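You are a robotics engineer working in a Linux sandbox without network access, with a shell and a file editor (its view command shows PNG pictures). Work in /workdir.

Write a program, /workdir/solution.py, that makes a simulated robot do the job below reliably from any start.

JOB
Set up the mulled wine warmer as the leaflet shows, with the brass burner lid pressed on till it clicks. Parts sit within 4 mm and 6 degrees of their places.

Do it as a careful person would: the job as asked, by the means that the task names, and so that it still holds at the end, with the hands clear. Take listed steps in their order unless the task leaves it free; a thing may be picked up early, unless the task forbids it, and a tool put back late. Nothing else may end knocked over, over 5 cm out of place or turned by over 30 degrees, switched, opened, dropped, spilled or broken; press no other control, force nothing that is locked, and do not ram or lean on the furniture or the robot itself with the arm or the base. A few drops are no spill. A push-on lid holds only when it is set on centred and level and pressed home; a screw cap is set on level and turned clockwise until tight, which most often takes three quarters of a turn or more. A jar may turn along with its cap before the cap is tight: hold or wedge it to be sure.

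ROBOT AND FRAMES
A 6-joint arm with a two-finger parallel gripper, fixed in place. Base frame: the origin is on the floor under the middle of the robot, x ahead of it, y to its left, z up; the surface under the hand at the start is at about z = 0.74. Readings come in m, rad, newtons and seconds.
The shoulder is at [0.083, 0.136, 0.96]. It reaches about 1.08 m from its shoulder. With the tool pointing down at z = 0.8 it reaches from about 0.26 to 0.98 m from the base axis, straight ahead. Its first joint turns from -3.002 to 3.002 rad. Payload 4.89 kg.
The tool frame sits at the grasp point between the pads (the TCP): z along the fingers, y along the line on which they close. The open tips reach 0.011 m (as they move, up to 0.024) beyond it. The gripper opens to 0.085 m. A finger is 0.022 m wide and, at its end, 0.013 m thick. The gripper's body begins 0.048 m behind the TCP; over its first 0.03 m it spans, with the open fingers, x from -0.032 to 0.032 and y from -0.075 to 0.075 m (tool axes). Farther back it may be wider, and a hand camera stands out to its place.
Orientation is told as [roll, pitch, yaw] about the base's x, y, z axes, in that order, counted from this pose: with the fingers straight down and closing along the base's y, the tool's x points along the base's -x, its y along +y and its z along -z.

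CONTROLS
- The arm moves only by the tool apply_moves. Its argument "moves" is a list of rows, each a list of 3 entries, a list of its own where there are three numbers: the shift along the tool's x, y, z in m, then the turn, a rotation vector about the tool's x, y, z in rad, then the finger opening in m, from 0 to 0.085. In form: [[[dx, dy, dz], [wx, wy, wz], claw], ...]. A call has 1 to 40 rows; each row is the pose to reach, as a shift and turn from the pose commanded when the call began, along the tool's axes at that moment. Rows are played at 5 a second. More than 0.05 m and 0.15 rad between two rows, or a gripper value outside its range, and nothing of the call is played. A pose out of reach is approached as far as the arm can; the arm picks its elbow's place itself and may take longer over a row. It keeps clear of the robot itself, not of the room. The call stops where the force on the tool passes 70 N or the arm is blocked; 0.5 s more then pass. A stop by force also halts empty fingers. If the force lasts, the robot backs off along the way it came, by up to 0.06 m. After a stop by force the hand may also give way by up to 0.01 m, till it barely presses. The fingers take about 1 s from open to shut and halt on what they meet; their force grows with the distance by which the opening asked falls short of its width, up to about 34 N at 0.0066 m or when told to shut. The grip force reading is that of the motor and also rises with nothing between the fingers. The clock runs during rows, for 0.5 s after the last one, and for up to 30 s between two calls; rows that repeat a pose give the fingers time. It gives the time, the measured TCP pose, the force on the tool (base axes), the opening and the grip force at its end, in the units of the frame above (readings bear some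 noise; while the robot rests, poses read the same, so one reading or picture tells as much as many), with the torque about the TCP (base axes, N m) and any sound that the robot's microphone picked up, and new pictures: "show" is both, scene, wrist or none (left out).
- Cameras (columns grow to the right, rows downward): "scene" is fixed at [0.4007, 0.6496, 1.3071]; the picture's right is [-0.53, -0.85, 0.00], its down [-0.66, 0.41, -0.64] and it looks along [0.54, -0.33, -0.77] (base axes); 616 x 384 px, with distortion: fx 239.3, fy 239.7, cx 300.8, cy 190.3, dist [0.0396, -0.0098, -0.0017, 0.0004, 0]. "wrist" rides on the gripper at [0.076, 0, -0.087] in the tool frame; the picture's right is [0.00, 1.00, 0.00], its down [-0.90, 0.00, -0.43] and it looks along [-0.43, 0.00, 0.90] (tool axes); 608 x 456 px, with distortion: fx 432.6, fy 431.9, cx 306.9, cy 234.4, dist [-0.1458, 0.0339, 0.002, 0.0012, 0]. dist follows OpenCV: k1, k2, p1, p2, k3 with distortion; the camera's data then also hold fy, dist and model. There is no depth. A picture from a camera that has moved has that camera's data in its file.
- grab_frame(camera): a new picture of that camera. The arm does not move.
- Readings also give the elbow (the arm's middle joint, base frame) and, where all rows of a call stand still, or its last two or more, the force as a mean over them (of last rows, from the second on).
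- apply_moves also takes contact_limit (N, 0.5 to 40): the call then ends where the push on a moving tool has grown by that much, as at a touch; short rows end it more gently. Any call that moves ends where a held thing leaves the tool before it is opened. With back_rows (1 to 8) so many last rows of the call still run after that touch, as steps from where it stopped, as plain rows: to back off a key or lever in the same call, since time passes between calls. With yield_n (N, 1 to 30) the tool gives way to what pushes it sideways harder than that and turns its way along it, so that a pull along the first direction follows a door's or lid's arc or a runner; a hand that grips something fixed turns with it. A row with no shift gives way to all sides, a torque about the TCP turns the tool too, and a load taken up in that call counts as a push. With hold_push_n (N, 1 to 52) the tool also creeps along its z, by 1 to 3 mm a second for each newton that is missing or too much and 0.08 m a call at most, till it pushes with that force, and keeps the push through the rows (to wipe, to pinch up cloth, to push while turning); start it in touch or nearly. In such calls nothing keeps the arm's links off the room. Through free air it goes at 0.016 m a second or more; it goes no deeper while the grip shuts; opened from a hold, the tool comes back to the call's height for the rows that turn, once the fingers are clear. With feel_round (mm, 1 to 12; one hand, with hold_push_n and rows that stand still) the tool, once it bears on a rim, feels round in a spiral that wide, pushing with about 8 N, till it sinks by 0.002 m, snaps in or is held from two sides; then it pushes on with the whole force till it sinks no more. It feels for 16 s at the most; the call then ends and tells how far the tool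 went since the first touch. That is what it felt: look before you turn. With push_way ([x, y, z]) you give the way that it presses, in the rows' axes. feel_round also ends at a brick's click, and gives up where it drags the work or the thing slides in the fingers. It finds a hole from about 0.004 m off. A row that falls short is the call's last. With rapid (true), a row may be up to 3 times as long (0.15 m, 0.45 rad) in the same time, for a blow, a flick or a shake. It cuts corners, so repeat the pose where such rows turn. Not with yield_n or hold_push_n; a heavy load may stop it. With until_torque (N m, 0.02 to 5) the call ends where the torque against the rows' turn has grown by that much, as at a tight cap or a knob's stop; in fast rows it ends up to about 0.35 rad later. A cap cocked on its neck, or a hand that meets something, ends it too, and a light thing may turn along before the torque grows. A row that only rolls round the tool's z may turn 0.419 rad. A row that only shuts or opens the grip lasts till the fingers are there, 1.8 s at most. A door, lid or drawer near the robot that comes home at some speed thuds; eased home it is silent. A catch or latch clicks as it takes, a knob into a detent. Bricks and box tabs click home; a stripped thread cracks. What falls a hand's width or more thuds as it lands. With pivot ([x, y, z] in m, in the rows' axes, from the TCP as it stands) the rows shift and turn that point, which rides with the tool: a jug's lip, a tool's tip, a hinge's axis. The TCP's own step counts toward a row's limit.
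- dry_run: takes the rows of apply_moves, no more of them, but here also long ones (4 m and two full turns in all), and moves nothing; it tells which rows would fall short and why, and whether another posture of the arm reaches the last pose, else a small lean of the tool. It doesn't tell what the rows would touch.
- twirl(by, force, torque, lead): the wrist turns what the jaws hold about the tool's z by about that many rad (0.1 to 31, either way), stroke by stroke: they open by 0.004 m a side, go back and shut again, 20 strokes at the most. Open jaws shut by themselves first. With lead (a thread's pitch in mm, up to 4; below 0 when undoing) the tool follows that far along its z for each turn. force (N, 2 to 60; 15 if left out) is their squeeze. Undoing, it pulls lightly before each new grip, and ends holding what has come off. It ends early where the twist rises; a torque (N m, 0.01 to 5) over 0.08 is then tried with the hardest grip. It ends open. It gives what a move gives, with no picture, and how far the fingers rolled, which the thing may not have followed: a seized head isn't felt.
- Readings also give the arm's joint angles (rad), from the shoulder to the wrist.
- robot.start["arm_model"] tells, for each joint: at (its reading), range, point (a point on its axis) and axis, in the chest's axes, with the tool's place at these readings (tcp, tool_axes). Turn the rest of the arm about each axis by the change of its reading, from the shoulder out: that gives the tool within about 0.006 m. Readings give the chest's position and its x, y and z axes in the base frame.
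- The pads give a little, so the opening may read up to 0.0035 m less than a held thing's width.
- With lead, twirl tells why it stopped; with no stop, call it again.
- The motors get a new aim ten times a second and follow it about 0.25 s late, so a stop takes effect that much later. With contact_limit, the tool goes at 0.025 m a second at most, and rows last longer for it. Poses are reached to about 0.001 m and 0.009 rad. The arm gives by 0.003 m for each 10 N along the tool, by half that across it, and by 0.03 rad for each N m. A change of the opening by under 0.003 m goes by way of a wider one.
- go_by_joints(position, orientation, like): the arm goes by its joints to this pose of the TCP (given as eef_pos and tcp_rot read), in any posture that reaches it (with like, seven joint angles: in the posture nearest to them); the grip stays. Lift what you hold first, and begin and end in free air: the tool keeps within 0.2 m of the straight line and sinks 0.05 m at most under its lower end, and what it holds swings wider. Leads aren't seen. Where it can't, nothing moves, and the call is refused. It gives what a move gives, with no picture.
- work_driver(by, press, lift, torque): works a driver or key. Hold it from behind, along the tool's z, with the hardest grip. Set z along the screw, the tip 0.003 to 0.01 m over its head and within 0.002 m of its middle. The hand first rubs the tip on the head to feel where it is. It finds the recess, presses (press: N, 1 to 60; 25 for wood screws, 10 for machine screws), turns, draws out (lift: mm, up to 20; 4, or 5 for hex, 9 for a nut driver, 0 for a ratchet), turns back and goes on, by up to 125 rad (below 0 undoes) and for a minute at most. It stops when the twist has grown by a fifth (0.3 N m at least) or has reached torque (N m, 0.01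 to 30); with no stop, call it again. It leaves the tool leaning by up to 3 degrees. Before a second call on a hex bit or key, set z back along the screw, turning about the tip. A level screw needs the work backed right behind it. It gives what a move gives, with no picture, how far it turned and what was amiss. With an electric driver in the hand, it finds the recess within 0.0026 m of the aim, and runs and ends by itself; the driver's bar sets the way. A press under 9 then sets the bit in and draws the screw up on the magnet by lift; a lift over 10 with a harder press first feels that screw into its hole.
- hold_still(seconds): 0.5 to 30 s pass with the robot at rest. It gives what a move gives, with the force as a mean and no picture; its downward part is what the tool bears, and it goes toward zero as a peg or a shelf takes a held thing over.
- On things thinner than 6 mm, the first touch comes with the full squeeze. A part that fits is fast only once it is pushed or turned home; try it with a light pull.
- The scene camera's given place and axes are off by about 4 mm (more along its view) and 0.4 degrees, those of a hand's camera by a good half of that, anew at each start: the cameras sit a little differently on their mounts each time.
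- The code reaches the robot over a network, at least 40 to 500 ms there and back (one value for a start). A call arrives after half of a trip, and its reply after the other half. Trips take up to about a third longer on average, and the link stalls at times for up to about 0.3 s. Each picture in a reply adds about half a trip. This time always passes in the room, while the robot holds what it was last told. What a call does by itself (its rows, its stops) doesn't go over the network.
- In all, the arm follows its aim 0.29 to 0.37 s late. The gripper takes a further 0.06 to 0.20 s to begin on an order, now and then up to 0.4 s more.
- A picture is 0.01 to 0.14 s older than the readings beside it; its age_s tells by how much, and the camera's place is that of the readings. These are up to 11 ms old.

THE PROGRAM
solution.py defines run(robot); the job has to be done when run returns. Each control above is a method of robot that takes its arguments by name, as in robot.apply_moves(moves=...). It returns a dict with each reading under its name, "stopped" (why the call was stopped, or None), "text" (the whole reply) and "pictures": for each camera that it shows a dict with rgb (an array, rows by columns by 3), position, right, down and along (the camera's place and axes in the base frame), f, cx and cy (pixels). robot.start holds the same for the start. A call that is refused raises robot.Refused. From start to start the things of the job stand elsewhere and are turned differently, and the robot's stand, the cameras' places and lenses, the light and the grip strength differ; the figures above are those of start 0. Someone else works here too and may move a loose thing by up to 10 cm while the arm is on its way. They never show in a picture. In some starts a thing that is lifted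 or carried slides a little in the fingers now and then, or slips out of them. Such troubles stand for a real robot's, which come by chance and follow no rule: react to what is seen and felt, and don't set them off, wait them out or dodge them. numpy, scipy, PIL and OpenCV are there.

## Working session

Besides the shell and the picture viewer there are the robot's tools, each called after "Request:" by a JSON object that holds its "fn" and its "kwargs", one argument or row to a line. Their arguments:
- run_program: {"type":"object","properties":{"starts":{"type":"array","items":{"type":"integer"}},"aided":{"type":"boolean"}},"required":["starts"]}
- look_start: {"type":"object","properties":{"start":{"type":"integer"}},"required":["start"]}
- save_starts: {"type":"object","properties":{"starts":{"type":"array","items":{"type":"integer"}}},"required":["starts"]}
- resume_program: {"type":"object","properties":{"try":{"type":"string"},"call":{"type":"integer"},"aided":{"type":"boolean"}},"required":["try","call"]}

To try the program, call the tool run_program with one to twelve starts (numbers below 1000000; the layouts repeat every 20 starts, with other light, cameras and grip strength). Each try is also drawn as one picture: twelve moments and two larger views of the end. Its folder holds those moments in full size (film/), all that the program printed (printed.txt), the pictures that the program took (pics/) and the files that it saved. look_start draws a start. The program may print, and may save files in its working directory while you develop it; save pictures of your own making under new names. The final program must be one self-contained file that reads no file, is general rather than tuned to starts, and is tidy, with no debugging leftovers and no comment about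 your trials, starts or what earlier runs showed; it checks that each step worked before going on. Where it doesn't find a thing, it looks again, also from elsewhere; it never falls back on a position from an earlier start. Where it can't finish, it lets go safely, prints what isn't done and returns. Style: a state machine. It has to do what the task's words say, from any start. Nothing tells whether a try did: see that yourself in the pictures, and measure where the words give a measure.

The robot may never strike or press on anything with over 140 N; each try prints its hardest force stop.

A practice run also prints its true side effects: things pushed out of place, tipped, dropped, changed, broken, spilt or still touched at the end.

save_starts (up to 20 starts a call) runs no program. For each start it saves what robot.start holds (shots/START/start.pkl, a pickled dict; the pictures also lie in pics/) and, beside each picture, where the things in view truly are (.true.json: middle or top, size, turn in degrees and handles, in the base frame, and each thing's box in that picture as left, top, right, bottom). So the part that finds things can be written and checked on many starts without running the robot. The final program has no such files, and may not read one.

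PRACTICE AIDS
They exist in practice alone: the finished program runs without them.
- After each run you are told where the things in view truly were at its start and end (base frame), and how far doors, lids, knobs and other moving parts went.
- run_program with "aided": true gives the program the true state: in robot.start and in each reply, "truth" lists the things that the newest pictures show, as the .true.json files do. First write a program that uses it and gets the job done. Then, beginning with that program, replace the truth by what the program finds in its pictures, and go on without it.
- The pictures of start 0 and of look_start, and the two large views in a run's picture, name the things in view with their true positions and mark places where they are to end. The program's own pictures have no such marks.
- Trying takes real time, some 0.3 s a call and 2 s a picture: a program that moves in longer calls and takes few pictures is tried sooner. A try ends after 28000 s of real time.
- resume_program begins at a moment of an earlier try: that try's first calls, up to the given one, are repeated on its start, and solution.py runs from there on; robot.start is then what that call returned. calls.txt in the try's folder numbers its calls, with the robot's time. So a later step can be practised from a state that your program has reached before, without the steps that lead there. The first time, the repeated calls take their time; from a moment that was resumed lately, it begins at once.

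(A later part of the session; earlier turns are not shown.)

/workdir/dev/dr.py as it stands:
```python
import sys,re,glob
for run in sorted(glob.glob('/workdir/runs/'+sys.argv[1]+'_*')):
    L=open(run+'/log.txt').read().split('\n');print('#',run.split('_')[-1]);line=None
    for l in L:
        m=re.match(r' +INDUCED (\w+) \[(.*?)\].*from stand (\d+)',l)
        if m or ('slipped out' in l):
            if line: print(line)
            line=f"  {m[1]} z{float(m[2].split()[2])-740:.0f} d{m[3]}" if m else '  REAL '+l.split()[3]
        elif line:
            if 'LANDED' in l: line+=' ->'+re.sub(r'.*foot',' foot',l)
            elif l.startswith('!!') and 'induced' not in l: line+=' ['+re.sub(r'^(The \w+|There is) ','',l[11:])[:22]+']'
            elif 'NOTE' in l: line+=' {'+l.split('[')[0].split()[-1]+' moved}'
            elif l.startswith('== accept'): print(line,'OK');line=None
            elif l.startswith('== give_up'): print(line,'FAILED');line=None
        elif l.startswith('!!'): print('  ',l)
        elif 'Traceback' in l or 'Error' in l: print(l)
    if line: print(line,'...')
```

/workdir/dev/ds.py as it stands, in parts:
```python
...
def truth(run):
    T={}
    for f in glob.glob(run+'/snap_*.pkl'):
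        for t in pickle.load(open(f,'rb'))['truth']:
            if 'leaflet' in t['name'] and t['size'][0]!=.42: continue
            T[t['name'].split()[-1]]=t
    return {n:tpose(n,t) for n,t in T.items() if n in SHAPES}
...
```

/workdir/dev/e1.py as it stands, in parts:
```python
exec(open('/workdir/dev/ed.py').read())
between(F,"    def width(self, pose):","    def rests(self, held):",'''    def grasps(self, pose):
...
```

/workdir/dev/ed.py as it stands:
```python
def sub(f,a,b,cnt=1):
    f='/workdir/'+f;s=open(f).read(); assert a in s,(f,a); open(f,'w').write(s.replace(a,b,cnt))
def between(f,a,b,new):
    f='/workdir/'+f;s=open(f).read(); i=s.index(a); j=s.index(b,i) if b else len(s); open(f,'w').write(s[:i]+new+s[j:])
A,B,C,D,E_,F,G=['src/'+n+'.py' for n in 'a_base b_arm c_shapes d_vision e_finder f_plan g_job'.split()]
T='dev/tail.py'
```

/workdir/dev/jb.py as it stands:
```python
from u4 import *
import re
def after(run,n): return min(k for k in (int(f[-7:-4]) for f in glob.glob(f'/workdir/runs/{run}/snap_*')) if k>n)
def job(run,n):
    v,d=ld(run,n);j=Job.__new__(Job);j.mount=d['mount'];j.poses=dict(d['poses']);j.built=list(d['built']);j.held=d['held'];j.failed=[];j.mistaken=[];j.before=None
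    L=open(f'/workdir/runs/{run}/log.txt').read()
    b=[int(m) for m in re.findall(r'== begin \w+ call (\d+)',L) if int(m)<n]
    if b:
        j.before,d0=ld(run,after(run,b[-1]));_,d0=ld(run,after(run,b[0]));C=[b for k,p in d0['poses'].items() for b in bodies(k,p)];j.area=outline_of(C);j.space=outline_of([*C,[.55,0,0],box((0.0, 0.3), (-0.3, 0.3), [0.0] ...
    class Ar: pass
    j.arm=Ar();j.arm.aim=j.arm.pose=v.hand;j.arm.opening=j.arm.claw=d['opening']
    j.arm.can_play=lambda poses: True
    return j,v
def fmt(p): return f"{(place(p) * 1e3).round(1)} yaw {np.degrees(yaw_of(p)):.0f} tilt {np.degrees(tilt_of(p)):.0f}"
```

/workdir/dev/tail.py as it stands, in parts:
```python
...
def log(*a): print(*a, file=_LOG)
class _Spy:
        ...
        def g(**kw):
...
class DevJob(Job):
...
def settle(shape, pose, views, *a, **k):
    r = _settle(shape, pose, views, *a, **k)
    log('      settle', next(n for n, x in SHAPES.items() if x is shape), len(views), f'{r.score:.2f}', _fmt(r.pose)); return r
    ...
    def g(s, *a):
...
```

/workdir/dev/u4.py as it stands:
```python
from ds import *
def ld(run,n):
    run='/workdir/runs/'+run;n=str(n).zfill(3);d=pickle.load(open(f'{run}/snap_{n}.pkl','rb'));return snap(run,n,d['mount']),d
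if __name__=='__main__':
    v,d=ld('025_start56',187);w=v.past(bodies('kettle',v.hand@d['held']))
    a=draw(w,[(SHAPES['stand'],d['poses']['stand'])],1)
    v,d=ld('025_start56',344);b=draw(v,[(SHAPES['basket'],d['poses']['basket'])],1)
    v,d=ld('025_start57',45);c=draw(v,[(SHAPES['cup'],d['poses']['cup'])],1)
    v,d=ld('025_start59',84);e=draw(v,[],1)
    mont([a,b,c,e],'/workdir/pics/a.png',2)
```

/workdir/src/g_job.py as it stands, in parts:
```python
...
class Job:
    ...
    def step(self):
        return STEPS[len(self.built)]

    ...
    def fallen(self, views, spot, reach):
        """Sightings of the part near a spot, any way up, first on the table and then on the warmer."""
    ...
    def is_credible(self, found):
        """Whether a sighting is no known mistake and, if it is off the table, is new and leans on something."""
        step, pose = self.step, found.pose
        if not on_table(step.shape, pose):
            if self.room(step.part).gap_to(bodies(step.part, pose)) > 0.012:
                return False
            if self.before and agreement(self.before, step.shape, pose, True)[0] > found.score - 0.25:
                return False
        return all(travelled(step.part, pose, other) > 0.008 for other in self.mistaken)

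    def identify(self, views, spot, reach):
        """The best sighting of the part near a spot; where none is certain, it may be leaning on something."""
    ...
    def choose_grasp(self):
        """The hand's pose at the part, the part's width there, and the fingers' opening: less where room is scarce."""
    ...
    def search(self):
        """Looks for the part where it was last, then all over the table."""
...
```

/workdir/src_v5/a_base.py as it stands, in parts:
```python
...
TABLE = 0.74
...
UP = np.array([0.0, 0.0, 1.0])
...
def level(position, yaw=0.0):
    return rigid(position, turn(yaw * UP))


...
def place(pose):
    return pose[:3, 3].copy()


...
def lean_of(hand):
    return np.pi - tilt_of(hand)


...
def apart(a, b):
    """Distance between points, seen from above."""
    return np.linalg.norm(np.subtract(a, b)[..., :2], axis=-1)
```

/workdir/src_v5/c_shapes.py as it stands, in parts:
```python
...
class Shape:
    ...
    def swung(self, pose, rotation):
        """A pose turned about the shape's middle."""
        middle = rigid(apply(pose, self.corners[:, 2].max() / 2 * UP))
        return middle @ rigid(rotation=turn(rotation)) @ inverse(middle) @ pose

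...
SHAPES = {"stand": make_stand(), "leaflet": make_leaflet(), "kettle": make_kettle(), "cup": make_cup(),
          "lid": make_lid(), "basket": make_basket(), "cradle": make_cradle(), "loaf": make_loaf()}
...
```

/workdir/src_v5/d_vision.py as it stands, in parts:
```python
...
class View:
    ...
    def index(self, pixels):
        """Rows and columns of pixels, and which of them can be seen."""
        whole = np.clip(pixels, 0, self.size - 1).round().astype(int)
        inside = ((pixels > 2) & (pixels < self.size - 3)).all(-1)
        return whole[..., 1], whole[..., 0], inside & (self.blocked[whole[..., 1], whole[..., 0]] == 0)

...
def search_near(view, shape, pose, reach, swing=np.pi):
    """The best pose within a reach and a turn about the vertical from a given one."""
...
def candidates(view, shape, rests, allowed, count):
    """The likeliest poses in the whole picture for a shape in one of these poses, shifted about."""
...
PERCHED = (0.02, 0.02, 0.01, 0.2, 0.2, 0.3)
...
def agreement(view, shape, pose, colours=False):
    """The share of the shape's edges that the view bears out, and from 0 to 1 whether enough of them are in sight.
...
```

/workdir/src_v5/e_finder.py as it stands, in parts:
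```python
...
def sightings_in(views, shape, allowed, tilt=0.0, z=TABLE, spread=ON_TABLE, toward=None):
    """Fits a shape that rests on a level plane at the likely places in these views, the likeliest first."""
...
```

Request:
{"fn": "run_program", "kwargs": {
  "starts": [416,420,421,422,423,424,426,427],
  "aided": true
}}

```text
start 416: the program ran to its end; ended at 702 s after 346 calls; force stops 0; side effects: ww cup was dropped, not set down; ww kettle was dropped, not set down; picture: runs/041_start416/film.png
truly, at the start (base frame, m): iron warmer stand middle [0.531, 0.23, 0.825], turned -59.0 degrees; fuel cup middle [0.469, 0.064, 0.757], turned -118.0 degrees; copper kettle middle [0.691, 0.563, 0.784], turned 101.0 degrees; spice basket middle [0.698, 0.074, 0.769], turned 72.0 degrees; sugar cradle middle [0.696, 0.227, 0.748], turned -80.0 degrees; sugar loaf middle [0.445, -0.048, 0.791], turned 106.0 degrees; brass burner lid middle [0.615, -0.101, 0.751], turned 36.0 degrees; brass stop sleeve middle [0.415, 0.865, 0.751], turned -90.0 degrees
truly, at the end (base frame, m): iron warmer stand middle [0.531, 0.23, 0.825], turned -59.0 degrees; fuel cup middle [0.531, 0.229, 0.767], turned -87.0 degrees; copper kettle middle [0.531, 0.229, 0.857], turned 121.0 degrees; spice basket middle [0.541, 0.231, 0.843], turned 105.0 degrees; sugar cradle middle [0.697, 0.225, 0.748], turned -80.0 degrees; sugar loaf middle [0.445, -0.048, 0.791], turned 106.0 degrees
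The cup slipped (induced).
The lid slipped (induced).
The lid isn't between the fingers.
The lid has moved.
The kettle slipped (induced).
The kettle was set down for a new hold.
The basket slipped (induced).
There is no room to grasp the basket.
There is no room to grasp the basket.
There is no room to grasp the basket.
There is no room to grasp the basket.
There is no room to grasp the basket.
There is no room to grasp the basket.
There is no room to grasp the basket.
There is no room to grasp the basket.
There is no room to grasp the basket.
There is no room to grasp the basket.
There is no room to grasp the basket.
There is no room to grasp the basket.
Not done: the spice basket in the kettle's ring; the sugar cradle across the kettle; the sugar loaf in the cradle.

start 420: the program ran to its end; ended at 1005 s after 565 calls; force stops 0; side effects: none; picture: runs/041_start420/film.png
truly, at the start (base frame, m): iron warmer stand middle [0.527, 0.148, 0.825], turned 91.0 degrees; fuel cup middle [0.633, -0.074, 0.757], turned 119.0 degrees; copper kettle middle [0.571, 0.544, 0.784], turned 140.0 degrees; spice basket middle [0.543, 0.0, 0.769], turned 68.0 degrees; sugar cradle middle [0.69, -0.226, 0.748], turned -43.0 degrees; sugar loaf middle [0.713, 0.119, 0.791], turned -86.0 degrees; brass burner lid middle [0.399, 0.03, 0.751], turned 148.0 degrees
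truly, at the end (base frame, m): iron warmer stand middle [0.527, 0.148, 0.825], turned 91.0 degrees; copper kettle middle [0.527, 0.149, 0.857], turned 91.0 degrees; spice basket middle [0.527, 0.149, 0.846], turned -178.0 degrees; sugar cradle middle [0.526, 0.149, 0.902], turned 91.0 degrees; sugar loaf middle [0.526, 0.149, 0.947], turned -129.0 degrees
The cup slipped (induced).
The lid isn't between the fingers.
The lid has moved.
The lid slipped (induced).
The kettle slipped (induced).
The basket slipped (induced).
The basket was set down for a new hold.
The basket slipped out of the fingers.
The cradle slipped (induced).
The loaf slipped (induced).
The mulled wine warmer is set up.

start 421: the program ran to its end; ended at 1008 s after 542 calls; force stops 0; side effects: ww sugar was dropped, not set down; ww cradle was dropped, not set down; picture: runs/041_start421/film.png
truly, at the start (base frame, m): iron warmer stand middle [0.675, 0.204, 0.825], turned 5.0 degrees; fuel cup middle [0.5, -0.049, 0.757], turned -176.0 degrees; copper kettle middle [0.632, 0.425, 0.784], turned -146.0 degrees; spice basket middle [0.694, -0.223, 0.769], turned 88.0 degrees; sugar cradle middle [0.73, 0.01, 0.748], turned -73.0 degrees; sugar loaf middle [0.78, -0.228, 0.791], turned 175.0 degrees; brass burner lid middle [0.615, -0.189, 0.751], turned -120.0 degrees
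truly, at the end (base frame, m): iron warmer stand middle [0.675, 0.204, 0.825], turned 5.0 degrees; fuel cup middle [0.674, 0.203, 0.767], turned -100.0 degrees; copper kettle middle [0.674, 0.205, 0.857], turned -175.0 degrees; spice basket middle [0.674, 0.206, 0.846], turned 125.0 degrees; sugar cradle middle [0.675, 0.204, 0.902], turned 5.0 degrees; sugar loaf middle [0.675, 0.204, 0.947], turned -121.0 degrees; leaflet middle [0.925, 0.092, 0.873], turned -87.0 degrees
The cup has moved.
The cup slipped (induced).
The lid slipped (induced).
The lid was set down for a new hold.
The kettle slipped (induced).
The kettle was set down for a new hold.
The basket slipped (induced).
The cradle slipped (induced).
The loaf slipped (induced).
The loaf was set down for a new hold.
The mulled wine warmer is set up.

start 422: the program ran to its end; ended at 684 s after 325 calls; force stops 0; side effects: none; picture: runs/041_start422/film.png
truly, at the start (base frame, m): iron warmer stand middle [0.46, -0.315, 0.825], turned -70.0 degrees; fuel cup middle [0.532, -0.521, 0.757], turned -125.0 degrees; copper kettle middle [0.714, -0.186, 0.784], turned 172.0 degrees; spice basket middle [0.298, -0.653, 0.769], turned -130.0 degrees; sugar cradle middle [0.43, -0.813, 0.748], turned 128.0 degrees; sugar loaf middle [0.451, -0.547, 0.791], turned -126.0 degrees; brass burner lid middle [0.349, -0.423, 0.751], turned 143.0 degrees
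truly, at the end (base frame, m): iron warmer stand middle [0.46, -0.315, 0.825], turned -70.0 degrees; fuel cup middle [0.461, -0.314, 0.767], turned -131.0 degrees; copper kettle middle [0.59, -0.294, 0.8], turned 96.0 degrees; spice basket middle [0.298, -0.653, 0.769], turned -130.0 degrees; sugar cradle middle [0.43, -0.813, 0.748], turned 128.0 degrees; sugar loaf middle [0.451, -0.547, 0.791], turned -126.0 degrees; brass burner lid middle [0.461, -0.314, 0.789], turned -70.0 degrees
The cup slipped (induced).
The lid slipped (induced).
The kettle slipped (induced).
The kettle wasn't found.
The kettle wasn't found.
The kettle wasn't found.
Not done: the kettle in the forks; the spice basket in the kettle's ring; the sugar cradle across the kettle; the sugar loaf in the cradle.

start 423: the program ran to its end; ended at 1119 s after 635 calls; force stops 0; side effects: none; picture: runs/041_start423/film.png
truly, at the start (base frame, m): iron warmer stand middle [0.78, -0.106, 0.825], turned 23.0 degrees; fuel cup middle [0.608, -0.47, 0.757], turned -48.0 degrees; copper kettle middle [0.932, -0.203, 0.784], turned -137.0 degrees; spice basket middle [0.42, -0.52, 0.769], turned -175.0 degrees; sugar cradle middle [0.549, -0.268, 0.748], turned 54.0 degrees; sugar loaf middle [0.622, -0.58, 0.791], turned 50.0 degrees; brass burner lid middle [0.772, -0.337, 0.751], turned -82.0 degrees
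truly, at the end (base frame, m): iron warmer stand middle [0.78, -0.106, 0.825], turned 23.0 degrees; fuel cup middle [0.78, -0.106, 0.767], turned -26.0 degrees; copper kettle middle [0.781, -0.106, 0.857], turned -157.0 degrees; spice basket middle [0.781, -0.106, 0.846], turned 146.0 degrees; sugar cradle middle [0.78, -0.108, 0.902], turned -157.0 degrees; sugar loaf middle [0.78, -0.109, 0.947], turned 2.0 degrees
The cup slipped (induced).
The cup was set down for a new hold.
The lid slipped (induced).
The lid was set down for a new hold.
The kettle slipped (induced).
The basket slipped (induced).
The cradle slipped (induced).
The cradle was set down for a new hold.
The loaf slipped (induced).
The loaf was set down for a new hold.
The loaf was set down for a new hold.
The mulled wine warmer is set up.

start 424: the program ran to its end; ended at 1285 s after 675 calls; force stops 0; side effects: none; picture: runs/041_start424/film.png
truly, at the start (base frame, m): iron warmer stand middle [0.532, -0.439, 0.825], turned -149.0 degrees; fuel cup middle [0.356, -0.4, 0.757], turned -93.0 degrees; copper kettle middle [0.718, -0.223, 0.784], turned 87.0 degrees; spice basket middle [0.205, -0.44, 0.769], turned -16.0 degrees; sugar cradle middle [0.318, -0.592, 0.748], turned -146.0 degrees; sugar loaf middle [0.533, -0.816, 0.791], turned 83.0 degrees; brass burner lid middle [0.241, -0.761, 0.751], turned 84.0 degrees
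truly, at the end (base frame, m): iron warmer stand middle [0.532, -0.439, 0.825], turned -149.0 degrees; copper kettle middle [0.532, -0.439, 0.857], turned 30.0 degrees; spice basket middle [0.532, -0.439, 0.846], turned -15.0 degrees; sugar cradle middle [0.533, -0.439, 0.902], turned 30.0 degrees; sugar loaf middle [0.533, -0.439, 0.947], turned -25.0 degrees; leaflet middle [0.766, -0.647, 0.873], turned -146.0 degrees
The cup slipped (induced).
The cup was set down for a new hold.
The lid isn't between the fingers.
The lid has moved.
The lid slipped (induced).
The kettle slipped (induced).
The basket slipped (induced).
The basket was set down for a new hold.
The cradle slipped (induced).
The cradle slipped out of the fingers.
The loaf slipped (induced).
The loaf was set down for a new hold.
The loaf was set down for a new hold.
The mulled wine warmer is set up.

start 426: the program ran to its end; ended at 970 s after 489 calls; force stops 0; side effects: none; picture: runs/041_start426/film.png
truly, at the start (base frame, m): iron warmer stand middle [0.542, -0.333, 0.825], turned -39.0 degrees; fuel cup middle [0.386, -0.435, 0.757], turned -47.0 degrees; copper kettle middle [0.768, -0.192, 0.784], turned 66.0 degrees; spice basket middle [0.315, -0.497, 0.769], turned -136.0 degrees; sugar cradle middle [0.315, -0.627, 0.748], turned 37.0 degrees; sugar loaf middle [0.568, -0.533, 0.791], turned -27.0 degrees; brass burner lid middle [0.47, -0.658, 0.751], turned 141.0 degrees
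truly, at the end (base frame, m): iron warmer stand middle [0.542, -0.333, 0.825], turned -39.0 degrees; fuel cup middle [0.542, -0.332, 0.767], turned -7.0 degrees; copper kettle middle [0.542, -0.334, 0.857], turned 141.0 degrees; spice basket middle [0.543, -0.334, 0.846], turned -110.0 degrees; sugar cradle middle [0.52, -0.359, 0.909], turned 142.0 degrees; sugar loaf middle [0.568, -0.533, 0.791], turned -27.0 degrees; leaflet middle [0.813, -0.535, 0.873], turned -135.0 degrees
The cup slipped (induced).
The lid slipped (induced).
The kettle slipped (induced).
The basket slipped (induced).
The cradle slipped (induced).
The cradle wasn't found.
The cradle wasn't found.
The cradle wasn't found.
Not done: the sugar cradle across the kettle; the sugar loaf in the cradle.

start 427: the program ran to its end; ended at 701 s after 443 calls; force stops 0; side effects: none; picture: runs/041_start427/film.png
truly, at the start (base frame, m): iron warmer stand middle [0.599, -0.243, 0.825], turned 70.0 degrees; fuel cup middle [0.405, -0.305, 0.757], turned -53.0 degrees; copper kettle middle [0.845, -0.135, 0.784], turned 112.0 degrees; spice basket middle [0.504, -0.611, 0.769], turned -162.0 degrees; sugar cradle middle [0.603, -0.509, 0.748], turned -168.0 degrees; sugar loaf middle [0.483, -0.708, 0.791], turned 50.0 degrees; brass burner lid middle [0.263, -0.465, 0.751], turned 55.0 degrees
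truly, at the end (base frame, m): iron warmer stand middle [0.6, -0.243, 0.825], turned 70.0 degrees; copper kettle middle [0.6, -0.244, 0.857], turned 70.0 degrees; spice basket middle [0.6, -0.244, 0.846], turned -161.0 degrees; sugar cradle middle [0.599, -0.245, 0.902], turned 70.0 degrees; sugar loaf middle [0.599, -0.244, 0.947], turned 22.0 degrees
The cup slipped (induced).
The lid slipped (induced).
The lid was set down for a new hold.
The kettle slipped (induced).
The basket slipped (induced).
The cradle slipped (induced).
The loaf slipped (induced).
The mulled wine warmer is set up.
```

```bash
cd /workdir; cat > dev/real.py <<'E'
import re,glob,numpy as np
R=[]
for d in sorted(glob.glob('/workdir/runs/0[2-9]*_start*')):
    try: L=open(d+'/log.txt').read().split('\n')
    except: continue
    if int(d.split('/')[-1][:3])<24: continue
    st=None;state=None;tg=None
    for i,l in enumerate(L):
        m=re.search(r"'stand': '\[\s*([-\d.]+)\s+([-\d.]+)",l)
        if m: st=np.array([float(m[1]),float(m[2])])/1e3
        if l.startswith('=='): state=l.split()[1]
        if 'slipped out' in l and st is not None:
            ps=[re.search(r"t=([\d.]+) p=\[(.*?)\]",x) for x in L[max(0,i-6):i]]; ps=[x for x in ps if x]
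            p=np.array(eval(ps[-1][2]))
            R.append((l.split()[3],state,round(1e3*np.linalg.norm(p[:2]-st)),round(1e3*(p[2]-.74))))
print(len(R))
for n in 'cup lid kettle basket cradle loaf'.split():
    print(n,' '.join(f"{s[0]}{d}/{z}" for k,s,d,z in sorted(R,key=lambda r:r[2]) if k==n))
E
python3 dev/real.py; python3 dev/dr.py 041 | grep -E "FAILED|\.\.\.$" | cut -c1-110; python3 - <<'E'
import cv2,glob,numpy as np
ims=[]
for s,k in ((416,-1),(422,-1),(426,-1)):
    f=sorted(glob.glob(f'/workdir/runs/041_start{s}/pics/*_wrist.png'))[k]; ims.append(cv2.imread(f))
cv2.imwrite('/tmp/m.png',cv2.resize(np.hstack(ims),None,fx=.85,fy=.85,interpolation=cv2.INTER_AREA))
E
```

```text
68
cup c89/116 c92/163 c103/130 g136/79 g180/80 g181/80 c305/56 g310/79
lid c101/130 c110/162 c128/137 g131/81 c132/111 g154/81 g174/80 g185/81 g188/82 g196/81 p243/67 p288/77 p292/79 g358/81 g359/82 g379/81
kettle c181/104
basket c21/238 c35/239 p62/235 c76/237 g135/74 c146/178 p168/69 g170/109 g180/66 c181/91 c182/93 g190/61 c216/97 g245/58 p248/71 g291/108 g363/111 g392/109
cradle c103/203 c117/199 c143/176 g147/71 p182/70 g192/69 c198/122 c203/121 g209/70 c241/51 g260/71 g267/70 c304/149 c325/67
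loaf g130/64 c159/138 c167/141 c190/100 c224/88 g233/108 g286/107 g286/108 g324/108 g411/109 g429/103
  basket z173 d31 -> foot 0.811 tilt 103 [no room to grasp the b] [no room to grasp the b] [no room to grasp t
  kettle z151 d226 -> foot 0.708 tilt 89 [wasn't found] [wasn't found] [wasn't found] FAILED
  cradle z195 d1 -> foot 0.882 tilt 46 [wasn't found] [wasn't found] [wasn't found] FAILED
```

View /tmp/m.png

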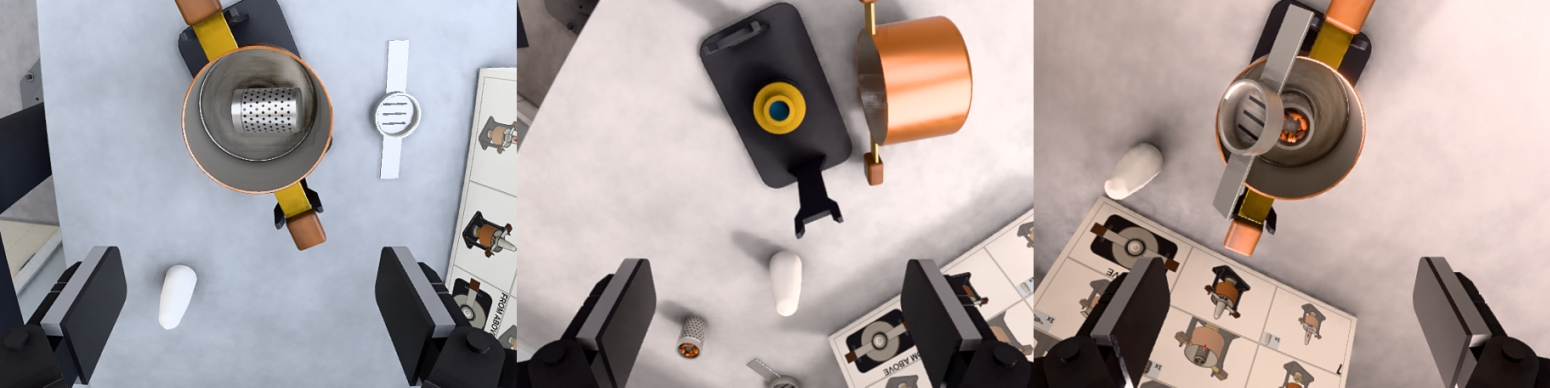

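```bash
cd /workdir; python3 - <<'E'
import re,glob,numpy as np
for d in sorted(glob.glob('/workdir/runs/0[2-9]*_start*')):
    try: L=open(d+'/log.txt').read().split('\n')
    except: continue
    if int(d.split('/')[-1][:3])<20: continue
    st=None
    for i,l in enumerate(L):
        m=re.search(r"'stand': '\[\s*([-\d.]+)\s+([-\d.]+)",l)
        if m: st=np.array([float(m[1]),float(m[2])])/1e3
        if 'slipped out' in l and st is not None:
            la=[x for x in L[i:i+400] if 'LANDED' in x][:1]
            if not la: print(d[-12:],l[11:30],'?'); continue
            p=np.array(eval(re.search(r"\[.*?\]",la[0])[0])); r=1e3*np.linalg.norm(p[:2]-st)
            if r<125: print(d[-12:],la[0].split()[1],'d%.0f'%r,la[0].split(']')[1])
E
grep -h -c . /dev/null; ls runs | wc -l; sed -n 1,30p dev/mc.py | cut -c1-200
```

```text
s/020_start3 The kettle slipped  ?
s/020_start3 The basket slipped  ?
s/020_start4 The basket slipped  ?
/024_start51 lid d124  foot 0.738 tilt 11
026_start304 cup d124  foot 0.74 tilt 0
035_start330 cradle d107  foot 0.739 tilt 5
037_start364 basket d108  foot 0.735 tilt 74
040_start411 basket d122  foot 0.732 tilt 90
040_start414 loaf d106  foot 0.726 tilt 94
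040_start419 lid d111  foot 0.74 tilt 0
0
178
from jb import *
import glob,collections
rng=np.random.default_rng(0)
cases=[]
for run in sorted(glob.glob('/workdir/runs/02[67]_*')):
    L=open(run+'/log.txt').read();run=run.split('/')[-1]
    for part,n in re.findall(r'== begin (\w+) call (\d+)',L): cases.append((run,part,int(n)+2))
want=sys.argv[1].split(',');N=int(sys.argv[2]);res=collections.Counter();t0=time.time()
for run,part,n in cases:
    for w in want:
        p,tilt=w.split(':');tilt=float(tilt)
        if p!=part: continue
        try: j,v=job(run,n)
        except Exception as e: continue
        if part not in j.poses: continue
        sh=SHAPES[part];a,b=place(j.poses[part]),place(j.poses['stand']);room=j.room(part);k=0
        rng=np.random.default_rng(n)
        while k<N:
            s=a+(b-a)*rng.random()+rng.normal(0,.04,3);s[2]=0
            pose=level(s,rng.random()*6.28)@(sh.resting(tilt) if tilt else level(TABLE*UP))
            g=(np.array([(x@WAYS.T).min(0) for x in bodies(part,pose)])[:,None]-room.extents).max(2).min()
            if g<0: continue
            k+=1;j.poses[part]=pose
            try: r=j.choose_grasp();res[w,'ok']+=1
            except Trouble:
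                res[w,'no']+=1
                near=min((o for o in j.poses if o!=part),key=lambda o:(np.array([(x@WAYS.T).min(0) for x in bodies(part,pose)])[:,None]-Room({o:j.poses[o]}).extents).max(2).min())
                if len(sys.argv)>3: print(run,w,near,'gap %.0f'%(g*1e3),(apply(inverse(j.poses['stand']),apply(pose,.03*UP))*1e3).round(),'%.0f'%np.degrees(wrap(bearing(pose[:3,2] if is_lying(pose) el
print(dict(res),'%.0f s'%(time.time()-t0))
```

```bash
cd /workdir/dev; awk '/INDUCED cradle/,0' ../runs/041_start426/log.txt | grep -E "look$|== " | head -8 | tr '\n' ' '; cat > w2.py <<'E'
from jb import *
run='041_start426'
L=open(f'/workdir/runs/{run}/log.txt').read(); n0=int(re.search(r'== search cradle call (\d+)',L)[1])
a=after(run,n0);b=after(run,a)
j,v=job(run,b);v0,_=ld(run,a);views=[v0,v];sh=SHAPES['cradle'];mid=place(j.poses['stand']);print(v.truth['cradle'])
al=lambda s:apart(s,mid)<.14
for h in (.15,):
  for w in views:
    for sc,p in candidates(w,sh,[level((TABLE+h)*UP)],al,4): print('cand %.2f'%sc,fmt(p))
for f in sightings_in(views,sh,al,0.0,TABLE+.15,PERCHED): print('%.2f'%f.score,fmt(f.pose))
t=time.time()
for roll in (0.7,):
    rest=sh.swung(level((TABLE+.16)*UP),[roll,0,0]); rests=[level(0*UP,y)@rest for y in np.radians(np.arange(0,360,15))]
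    for w in views:
        for sc,p in candidates(w,sh,rests,al,3):
            p=search_near(w,sh,p,.006,.3); f=settle(sh,p,views,PERCHED,(12,8,5,3,2,2),True); print('rolled %.2f %.2f'%(sc,f.score),fmt(f.pose),j.is_credible(f))
print(time.time()-t)
E
python3 w2.py
```

```text
== recover cradle call 318 cpu 95 == search cradle call 320 cpu 95    #323 look    #326 look    #329 look    #332 look    #335 look    #338 look {'name': 'sugar cradle', 'centre': [0.52, -0.359, 0.909], 'size': [0.171, 0.055, 0.017], 'yaw': 142.0, 'tilt': 46, 'foot_top_z': [0.882, 0.936]}
cand 0.46 [ 557.5 -331.6  890. ] yaw -0 tilt 0
cand 0.34 [ 572.7 -317.9  890. ] yaw -0 tilt 0
cand 0.32 [ 552.4 -301.1  890. ] yaw -0 tilt 0
cand 0.31 [ 569. -350.  890.] yaw -0 tilt 0
cand 0.68 [ 524.5 -362.   890. ] yaw -0 tilt 0
cand 0.45 [ 518.  -308.3  890. ] yaw -0 tilt 0
cand 0.42 [ 523.3 -340.5  890. ] yaw -0 tilt 0
cand 0.34 [ 541.  -313.8  890. ] yaw -0 tilt 0
0.22 [ 521.8 -360.9  891.4] yaw -42 tilt 6
rolled 0.53 0.80 [ 524.2 -354.1  902.6] yaw -37 tilt 47 True
rolled 0.51 0.26 [ 548.9 -312.   906.3] yaw 53 tilt 44 False
rolled 0.49 0.22 [ 563.9 -321.5  909.8] yaw -127 tilt 47 False
rolled 0.76 0.81 [ 524.2 -354.1  902.6] yaw -37 tilt 47 True
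rolled 0.52 0.21 [ 525.4 -306.4  900.3] yaw -49 tilt 33 False
rolled 0.46 0.22 [ 567.1 -348.8  896.3] yaw 63 tilt 37 False
6.4183349609375
```

```bash
cd /workdir; python3 - <<'E'
exec(open('/workdir/dev/ed.py').read())
sub(G,"agreement(self.before, step.shape, pose, True)[0] > found.score - 0.25:","agreement(self.before, step.shape, pose, True)[0] > max(0.25, found.score - 0.25):")
E
cd dev; cat > w2.py <<'E'
from jb import *
for run,part,k in (('041_start426','cradle',0),('040_start418','loaf',0),('040_start412','cradle',0),('040_start412','loaf',0),('040_start418','lid',1)):
    L=open(f'/workdir/runs/{run}/log.txt').read(); L=L[L.index('INDUCED '+part):]; n0=int(re.search(rf'== search {part} call (\d+)',L)[1])
    a=after(run,n0);b=after(run,a)
    j,v=job(run,b);v0,_=ld(run,a);views=[v0,v];mid=place(j.poses['stand']);t=time.time()
    f=j.identify(views,mid,.16); T=v.truth[part]
    print(run,part,f and ('%.2f'%f.score,fmt(f.pose)),T['centre'],T['tilt'],'%.0fs'%(time.time()-t))
    if run.endswith('426'):
        print([(round(x.score,2),fmt(x.pose)) for x in j.fallen(views,mid,.16)])
        if f: j.poses[part]=f.pose; g=j.choose_grasp(); print(lean_of(g[0]),g[1:])
E
python3 w2.py
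```

```text
041_start426 cradle ('0.39', '[ 521.4 -357.1  913.2] yaw -38 tilt 179') [0.52, -0.359, 0.909] 46 36s
[(0.22, '[ 521.8 -360.9  891.4] yaw -42 tilt 6'), (0.39, '[ 521.4 -357.1  913.2] yaw -38 tilt 179'), (0.35, '[ 515.9 -309.9  902.7] yaw -37 tilt 172'), (0.22, '[ 522.7 -342.2  910.7] yaw -26 tilt 171'), (0.33, '[ 571.  -348.2  909.9] yaw -44 tilt 176'), (0.27, '[ 550.9 -393.3  762.1] yaw -48 tilt 4'), (0.21, '[ 533.3 -347.6  751.7] yaw 65 tilt 4'), (0.23, '[ 533.  -383.7  741.5] yaw -52 tilt 8'), (0.19, '[ 496.9 -408.9  763.4] yaw -36 tilt 4'), (0.23, '[ 561.1 -338.3  763.3] yaw -65 tilt 12'), (0.26, '[ 413.2 -317.1  746.3] yaw 39 tilt 28'), (0.33, '[ 540.4 -370.6  765.6] yaw -38 tilt 7'), (0.23, '[ 473.9 -335.2  764.9] yaw -12 tilt 4'), (0.2, '[ 488.4 -415.3  763.2] yaw -33 tilt 174'), (0.2, '[ 561.6 -341.8  764.4] yaw -65 tilt 177'), (0.2, '[ 469.6 -396.   770.3] yaw -46 tilt 174'), (0.38, '[ 543.9 -373.1  771.4] yaw -38 tilt 176'), (0.34, '[ 466.7 -311.4  769.6] yaw -39 tilt 174'), (0.19, '[ 507.7 -383.8  818.7] yaw -45 tilt 8')]
0.025450687435982555 (0.0547, 0.07869999999999999)
040_start418 loaf ('0.41', '[ 383.4 -545.3  763.1] yaw 54 tilt 93') [0.348, -0.449, 0.939] 37 31s
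040_start412 cradle ('0.87', '[572.5 250.6 900.3] yaw -87 tilt 10') [0.571, 0.252, 0.909] 11 9s
040_start412 loaf ('0.88', '[602.6 240.  921. ] yaw 106 tilt 77') [0.588, 0.288, 0.932] 76 10s
040_start418 lid ('0.91', '[ 318.9 -445.5  768.8] yaw 0 tilt 43') [0.313, -0.451, 0.776] 43 2s
```

```bash
cd /workdir && ls && cat build.sh && diff -r src_v5 src; wc -l src/*
```

```text
__pycache__
build.sh
dev
devlib.py
ex1.py
ex2.py
ex3.py
ex4.py
ex5.py
ex6.py
final_v5.py
flip.py
lg.sh
mont.py
pics
runs
shots
solution.py
src
src_v1
src_v2
src_v3
src_v4
src_v5
start0
#!/bin/sh
cd /workdir; if [ "$1" = final ]; then cat src/[a-g]_*.py > solution.py; else cat src/[a-g]_*.py dev/tail.py > solution.py; fi
python3 -m py_compile solution.py
diff -r src_v5/b_arm.py src/b_arm.py
117c117
<             self.heard += str(self.reading.get("heard", ""))
---
>             self.heard += self.reading.get("heard") or ""
diff -r src_v5/g_job.py src/g_job.py
247c247
<             if self.before and agreement(self.before, step.shape, pose, True)[0] > found.score - 0.25:
---
>             if self.before and agreement(self.before, step.shape, pose, True)[0] > max(0.25, found.score - 0.25):
259c259,263
<         askew = (tilted for found in sightings[:3] for tilted in sightings_askew(views, self.step.shape, found.pose))
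---
>         return self.or_askew(sightings[0], views, [found.pose for found in sightings[:3]]) if sightings else None
> 
>     def or_askew(self, found, views, poses):
>         """A sighting or, where that fits clearly better, the part tilted from one of these poses."""
>         askew = (tilted for pose in poses for tilted in sightings_askew(views, self.step.shape, pose))
261c265
<         return tilted if tilted and tilted.score > sightings[0].score + 0.08 else best_of(sightings, 0.0)
---
>         return tilted if tilted and tilted.score > found.score + 0.08 else found
293,294c297,299
<         if found.score < SEEN:
<             found = best_of([found, *filter(self.is_credible, sightings_askew([view, *earlier], shape, pose))], CERTAIN)
---
>         may_lean = self.room(name).gap_to(bodies(name, found.pose)) < 0.003
>         if found.score < (CERTAIN if may_lean else SEEN):
>             found = self.or_askew(found, [view, *earlier], [pose])
521,522c526
<         if not self.realign(view):
<             raise Trouble(f"The {step.part} has moved", self.approach)
---
>         self.realign(view)
525,526c529
<         if not self.realign(self.look(), [view]):
<             raise Trouble(f"The {step.part} has moved", self.approach)
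---
>         self.realign(self.look(), [view])
530,533c533,539
<         """Takes the grasp along with the part; a round part's spin tells nothing."""
<         before = self.poses[self.step.part]
<         stayed = self.follow(view, earlier)
<         after = self.poses[self.step.part]
---
>         """Takes the grasp along with the part, if that is nearly where it was; a round part's spin tells nothing."""
>         name, before = self.step.part, self.poses[self.step.part]
>         if not self.follow(view, earlier):
>             if self.troubles > 1:
>                 self.failed.append(self.hand)
>             raise Trouble(f"The {name} has moved", self.approach)
>         after = self.poses[name]
537d542
<         return stayed
604c609
<         if not arm.heard:
---
>         if not any(sound in arm.heard for sound in ("snap", "click")):
  120 src/a_base.py
  175 src/b_arm.py
  193 src/c_shapes.py
  363 src/d_vision.py
  118 src/e_finder.py
  231 src/f_plan.py
  671 src/g_job.py
 1871 total
```

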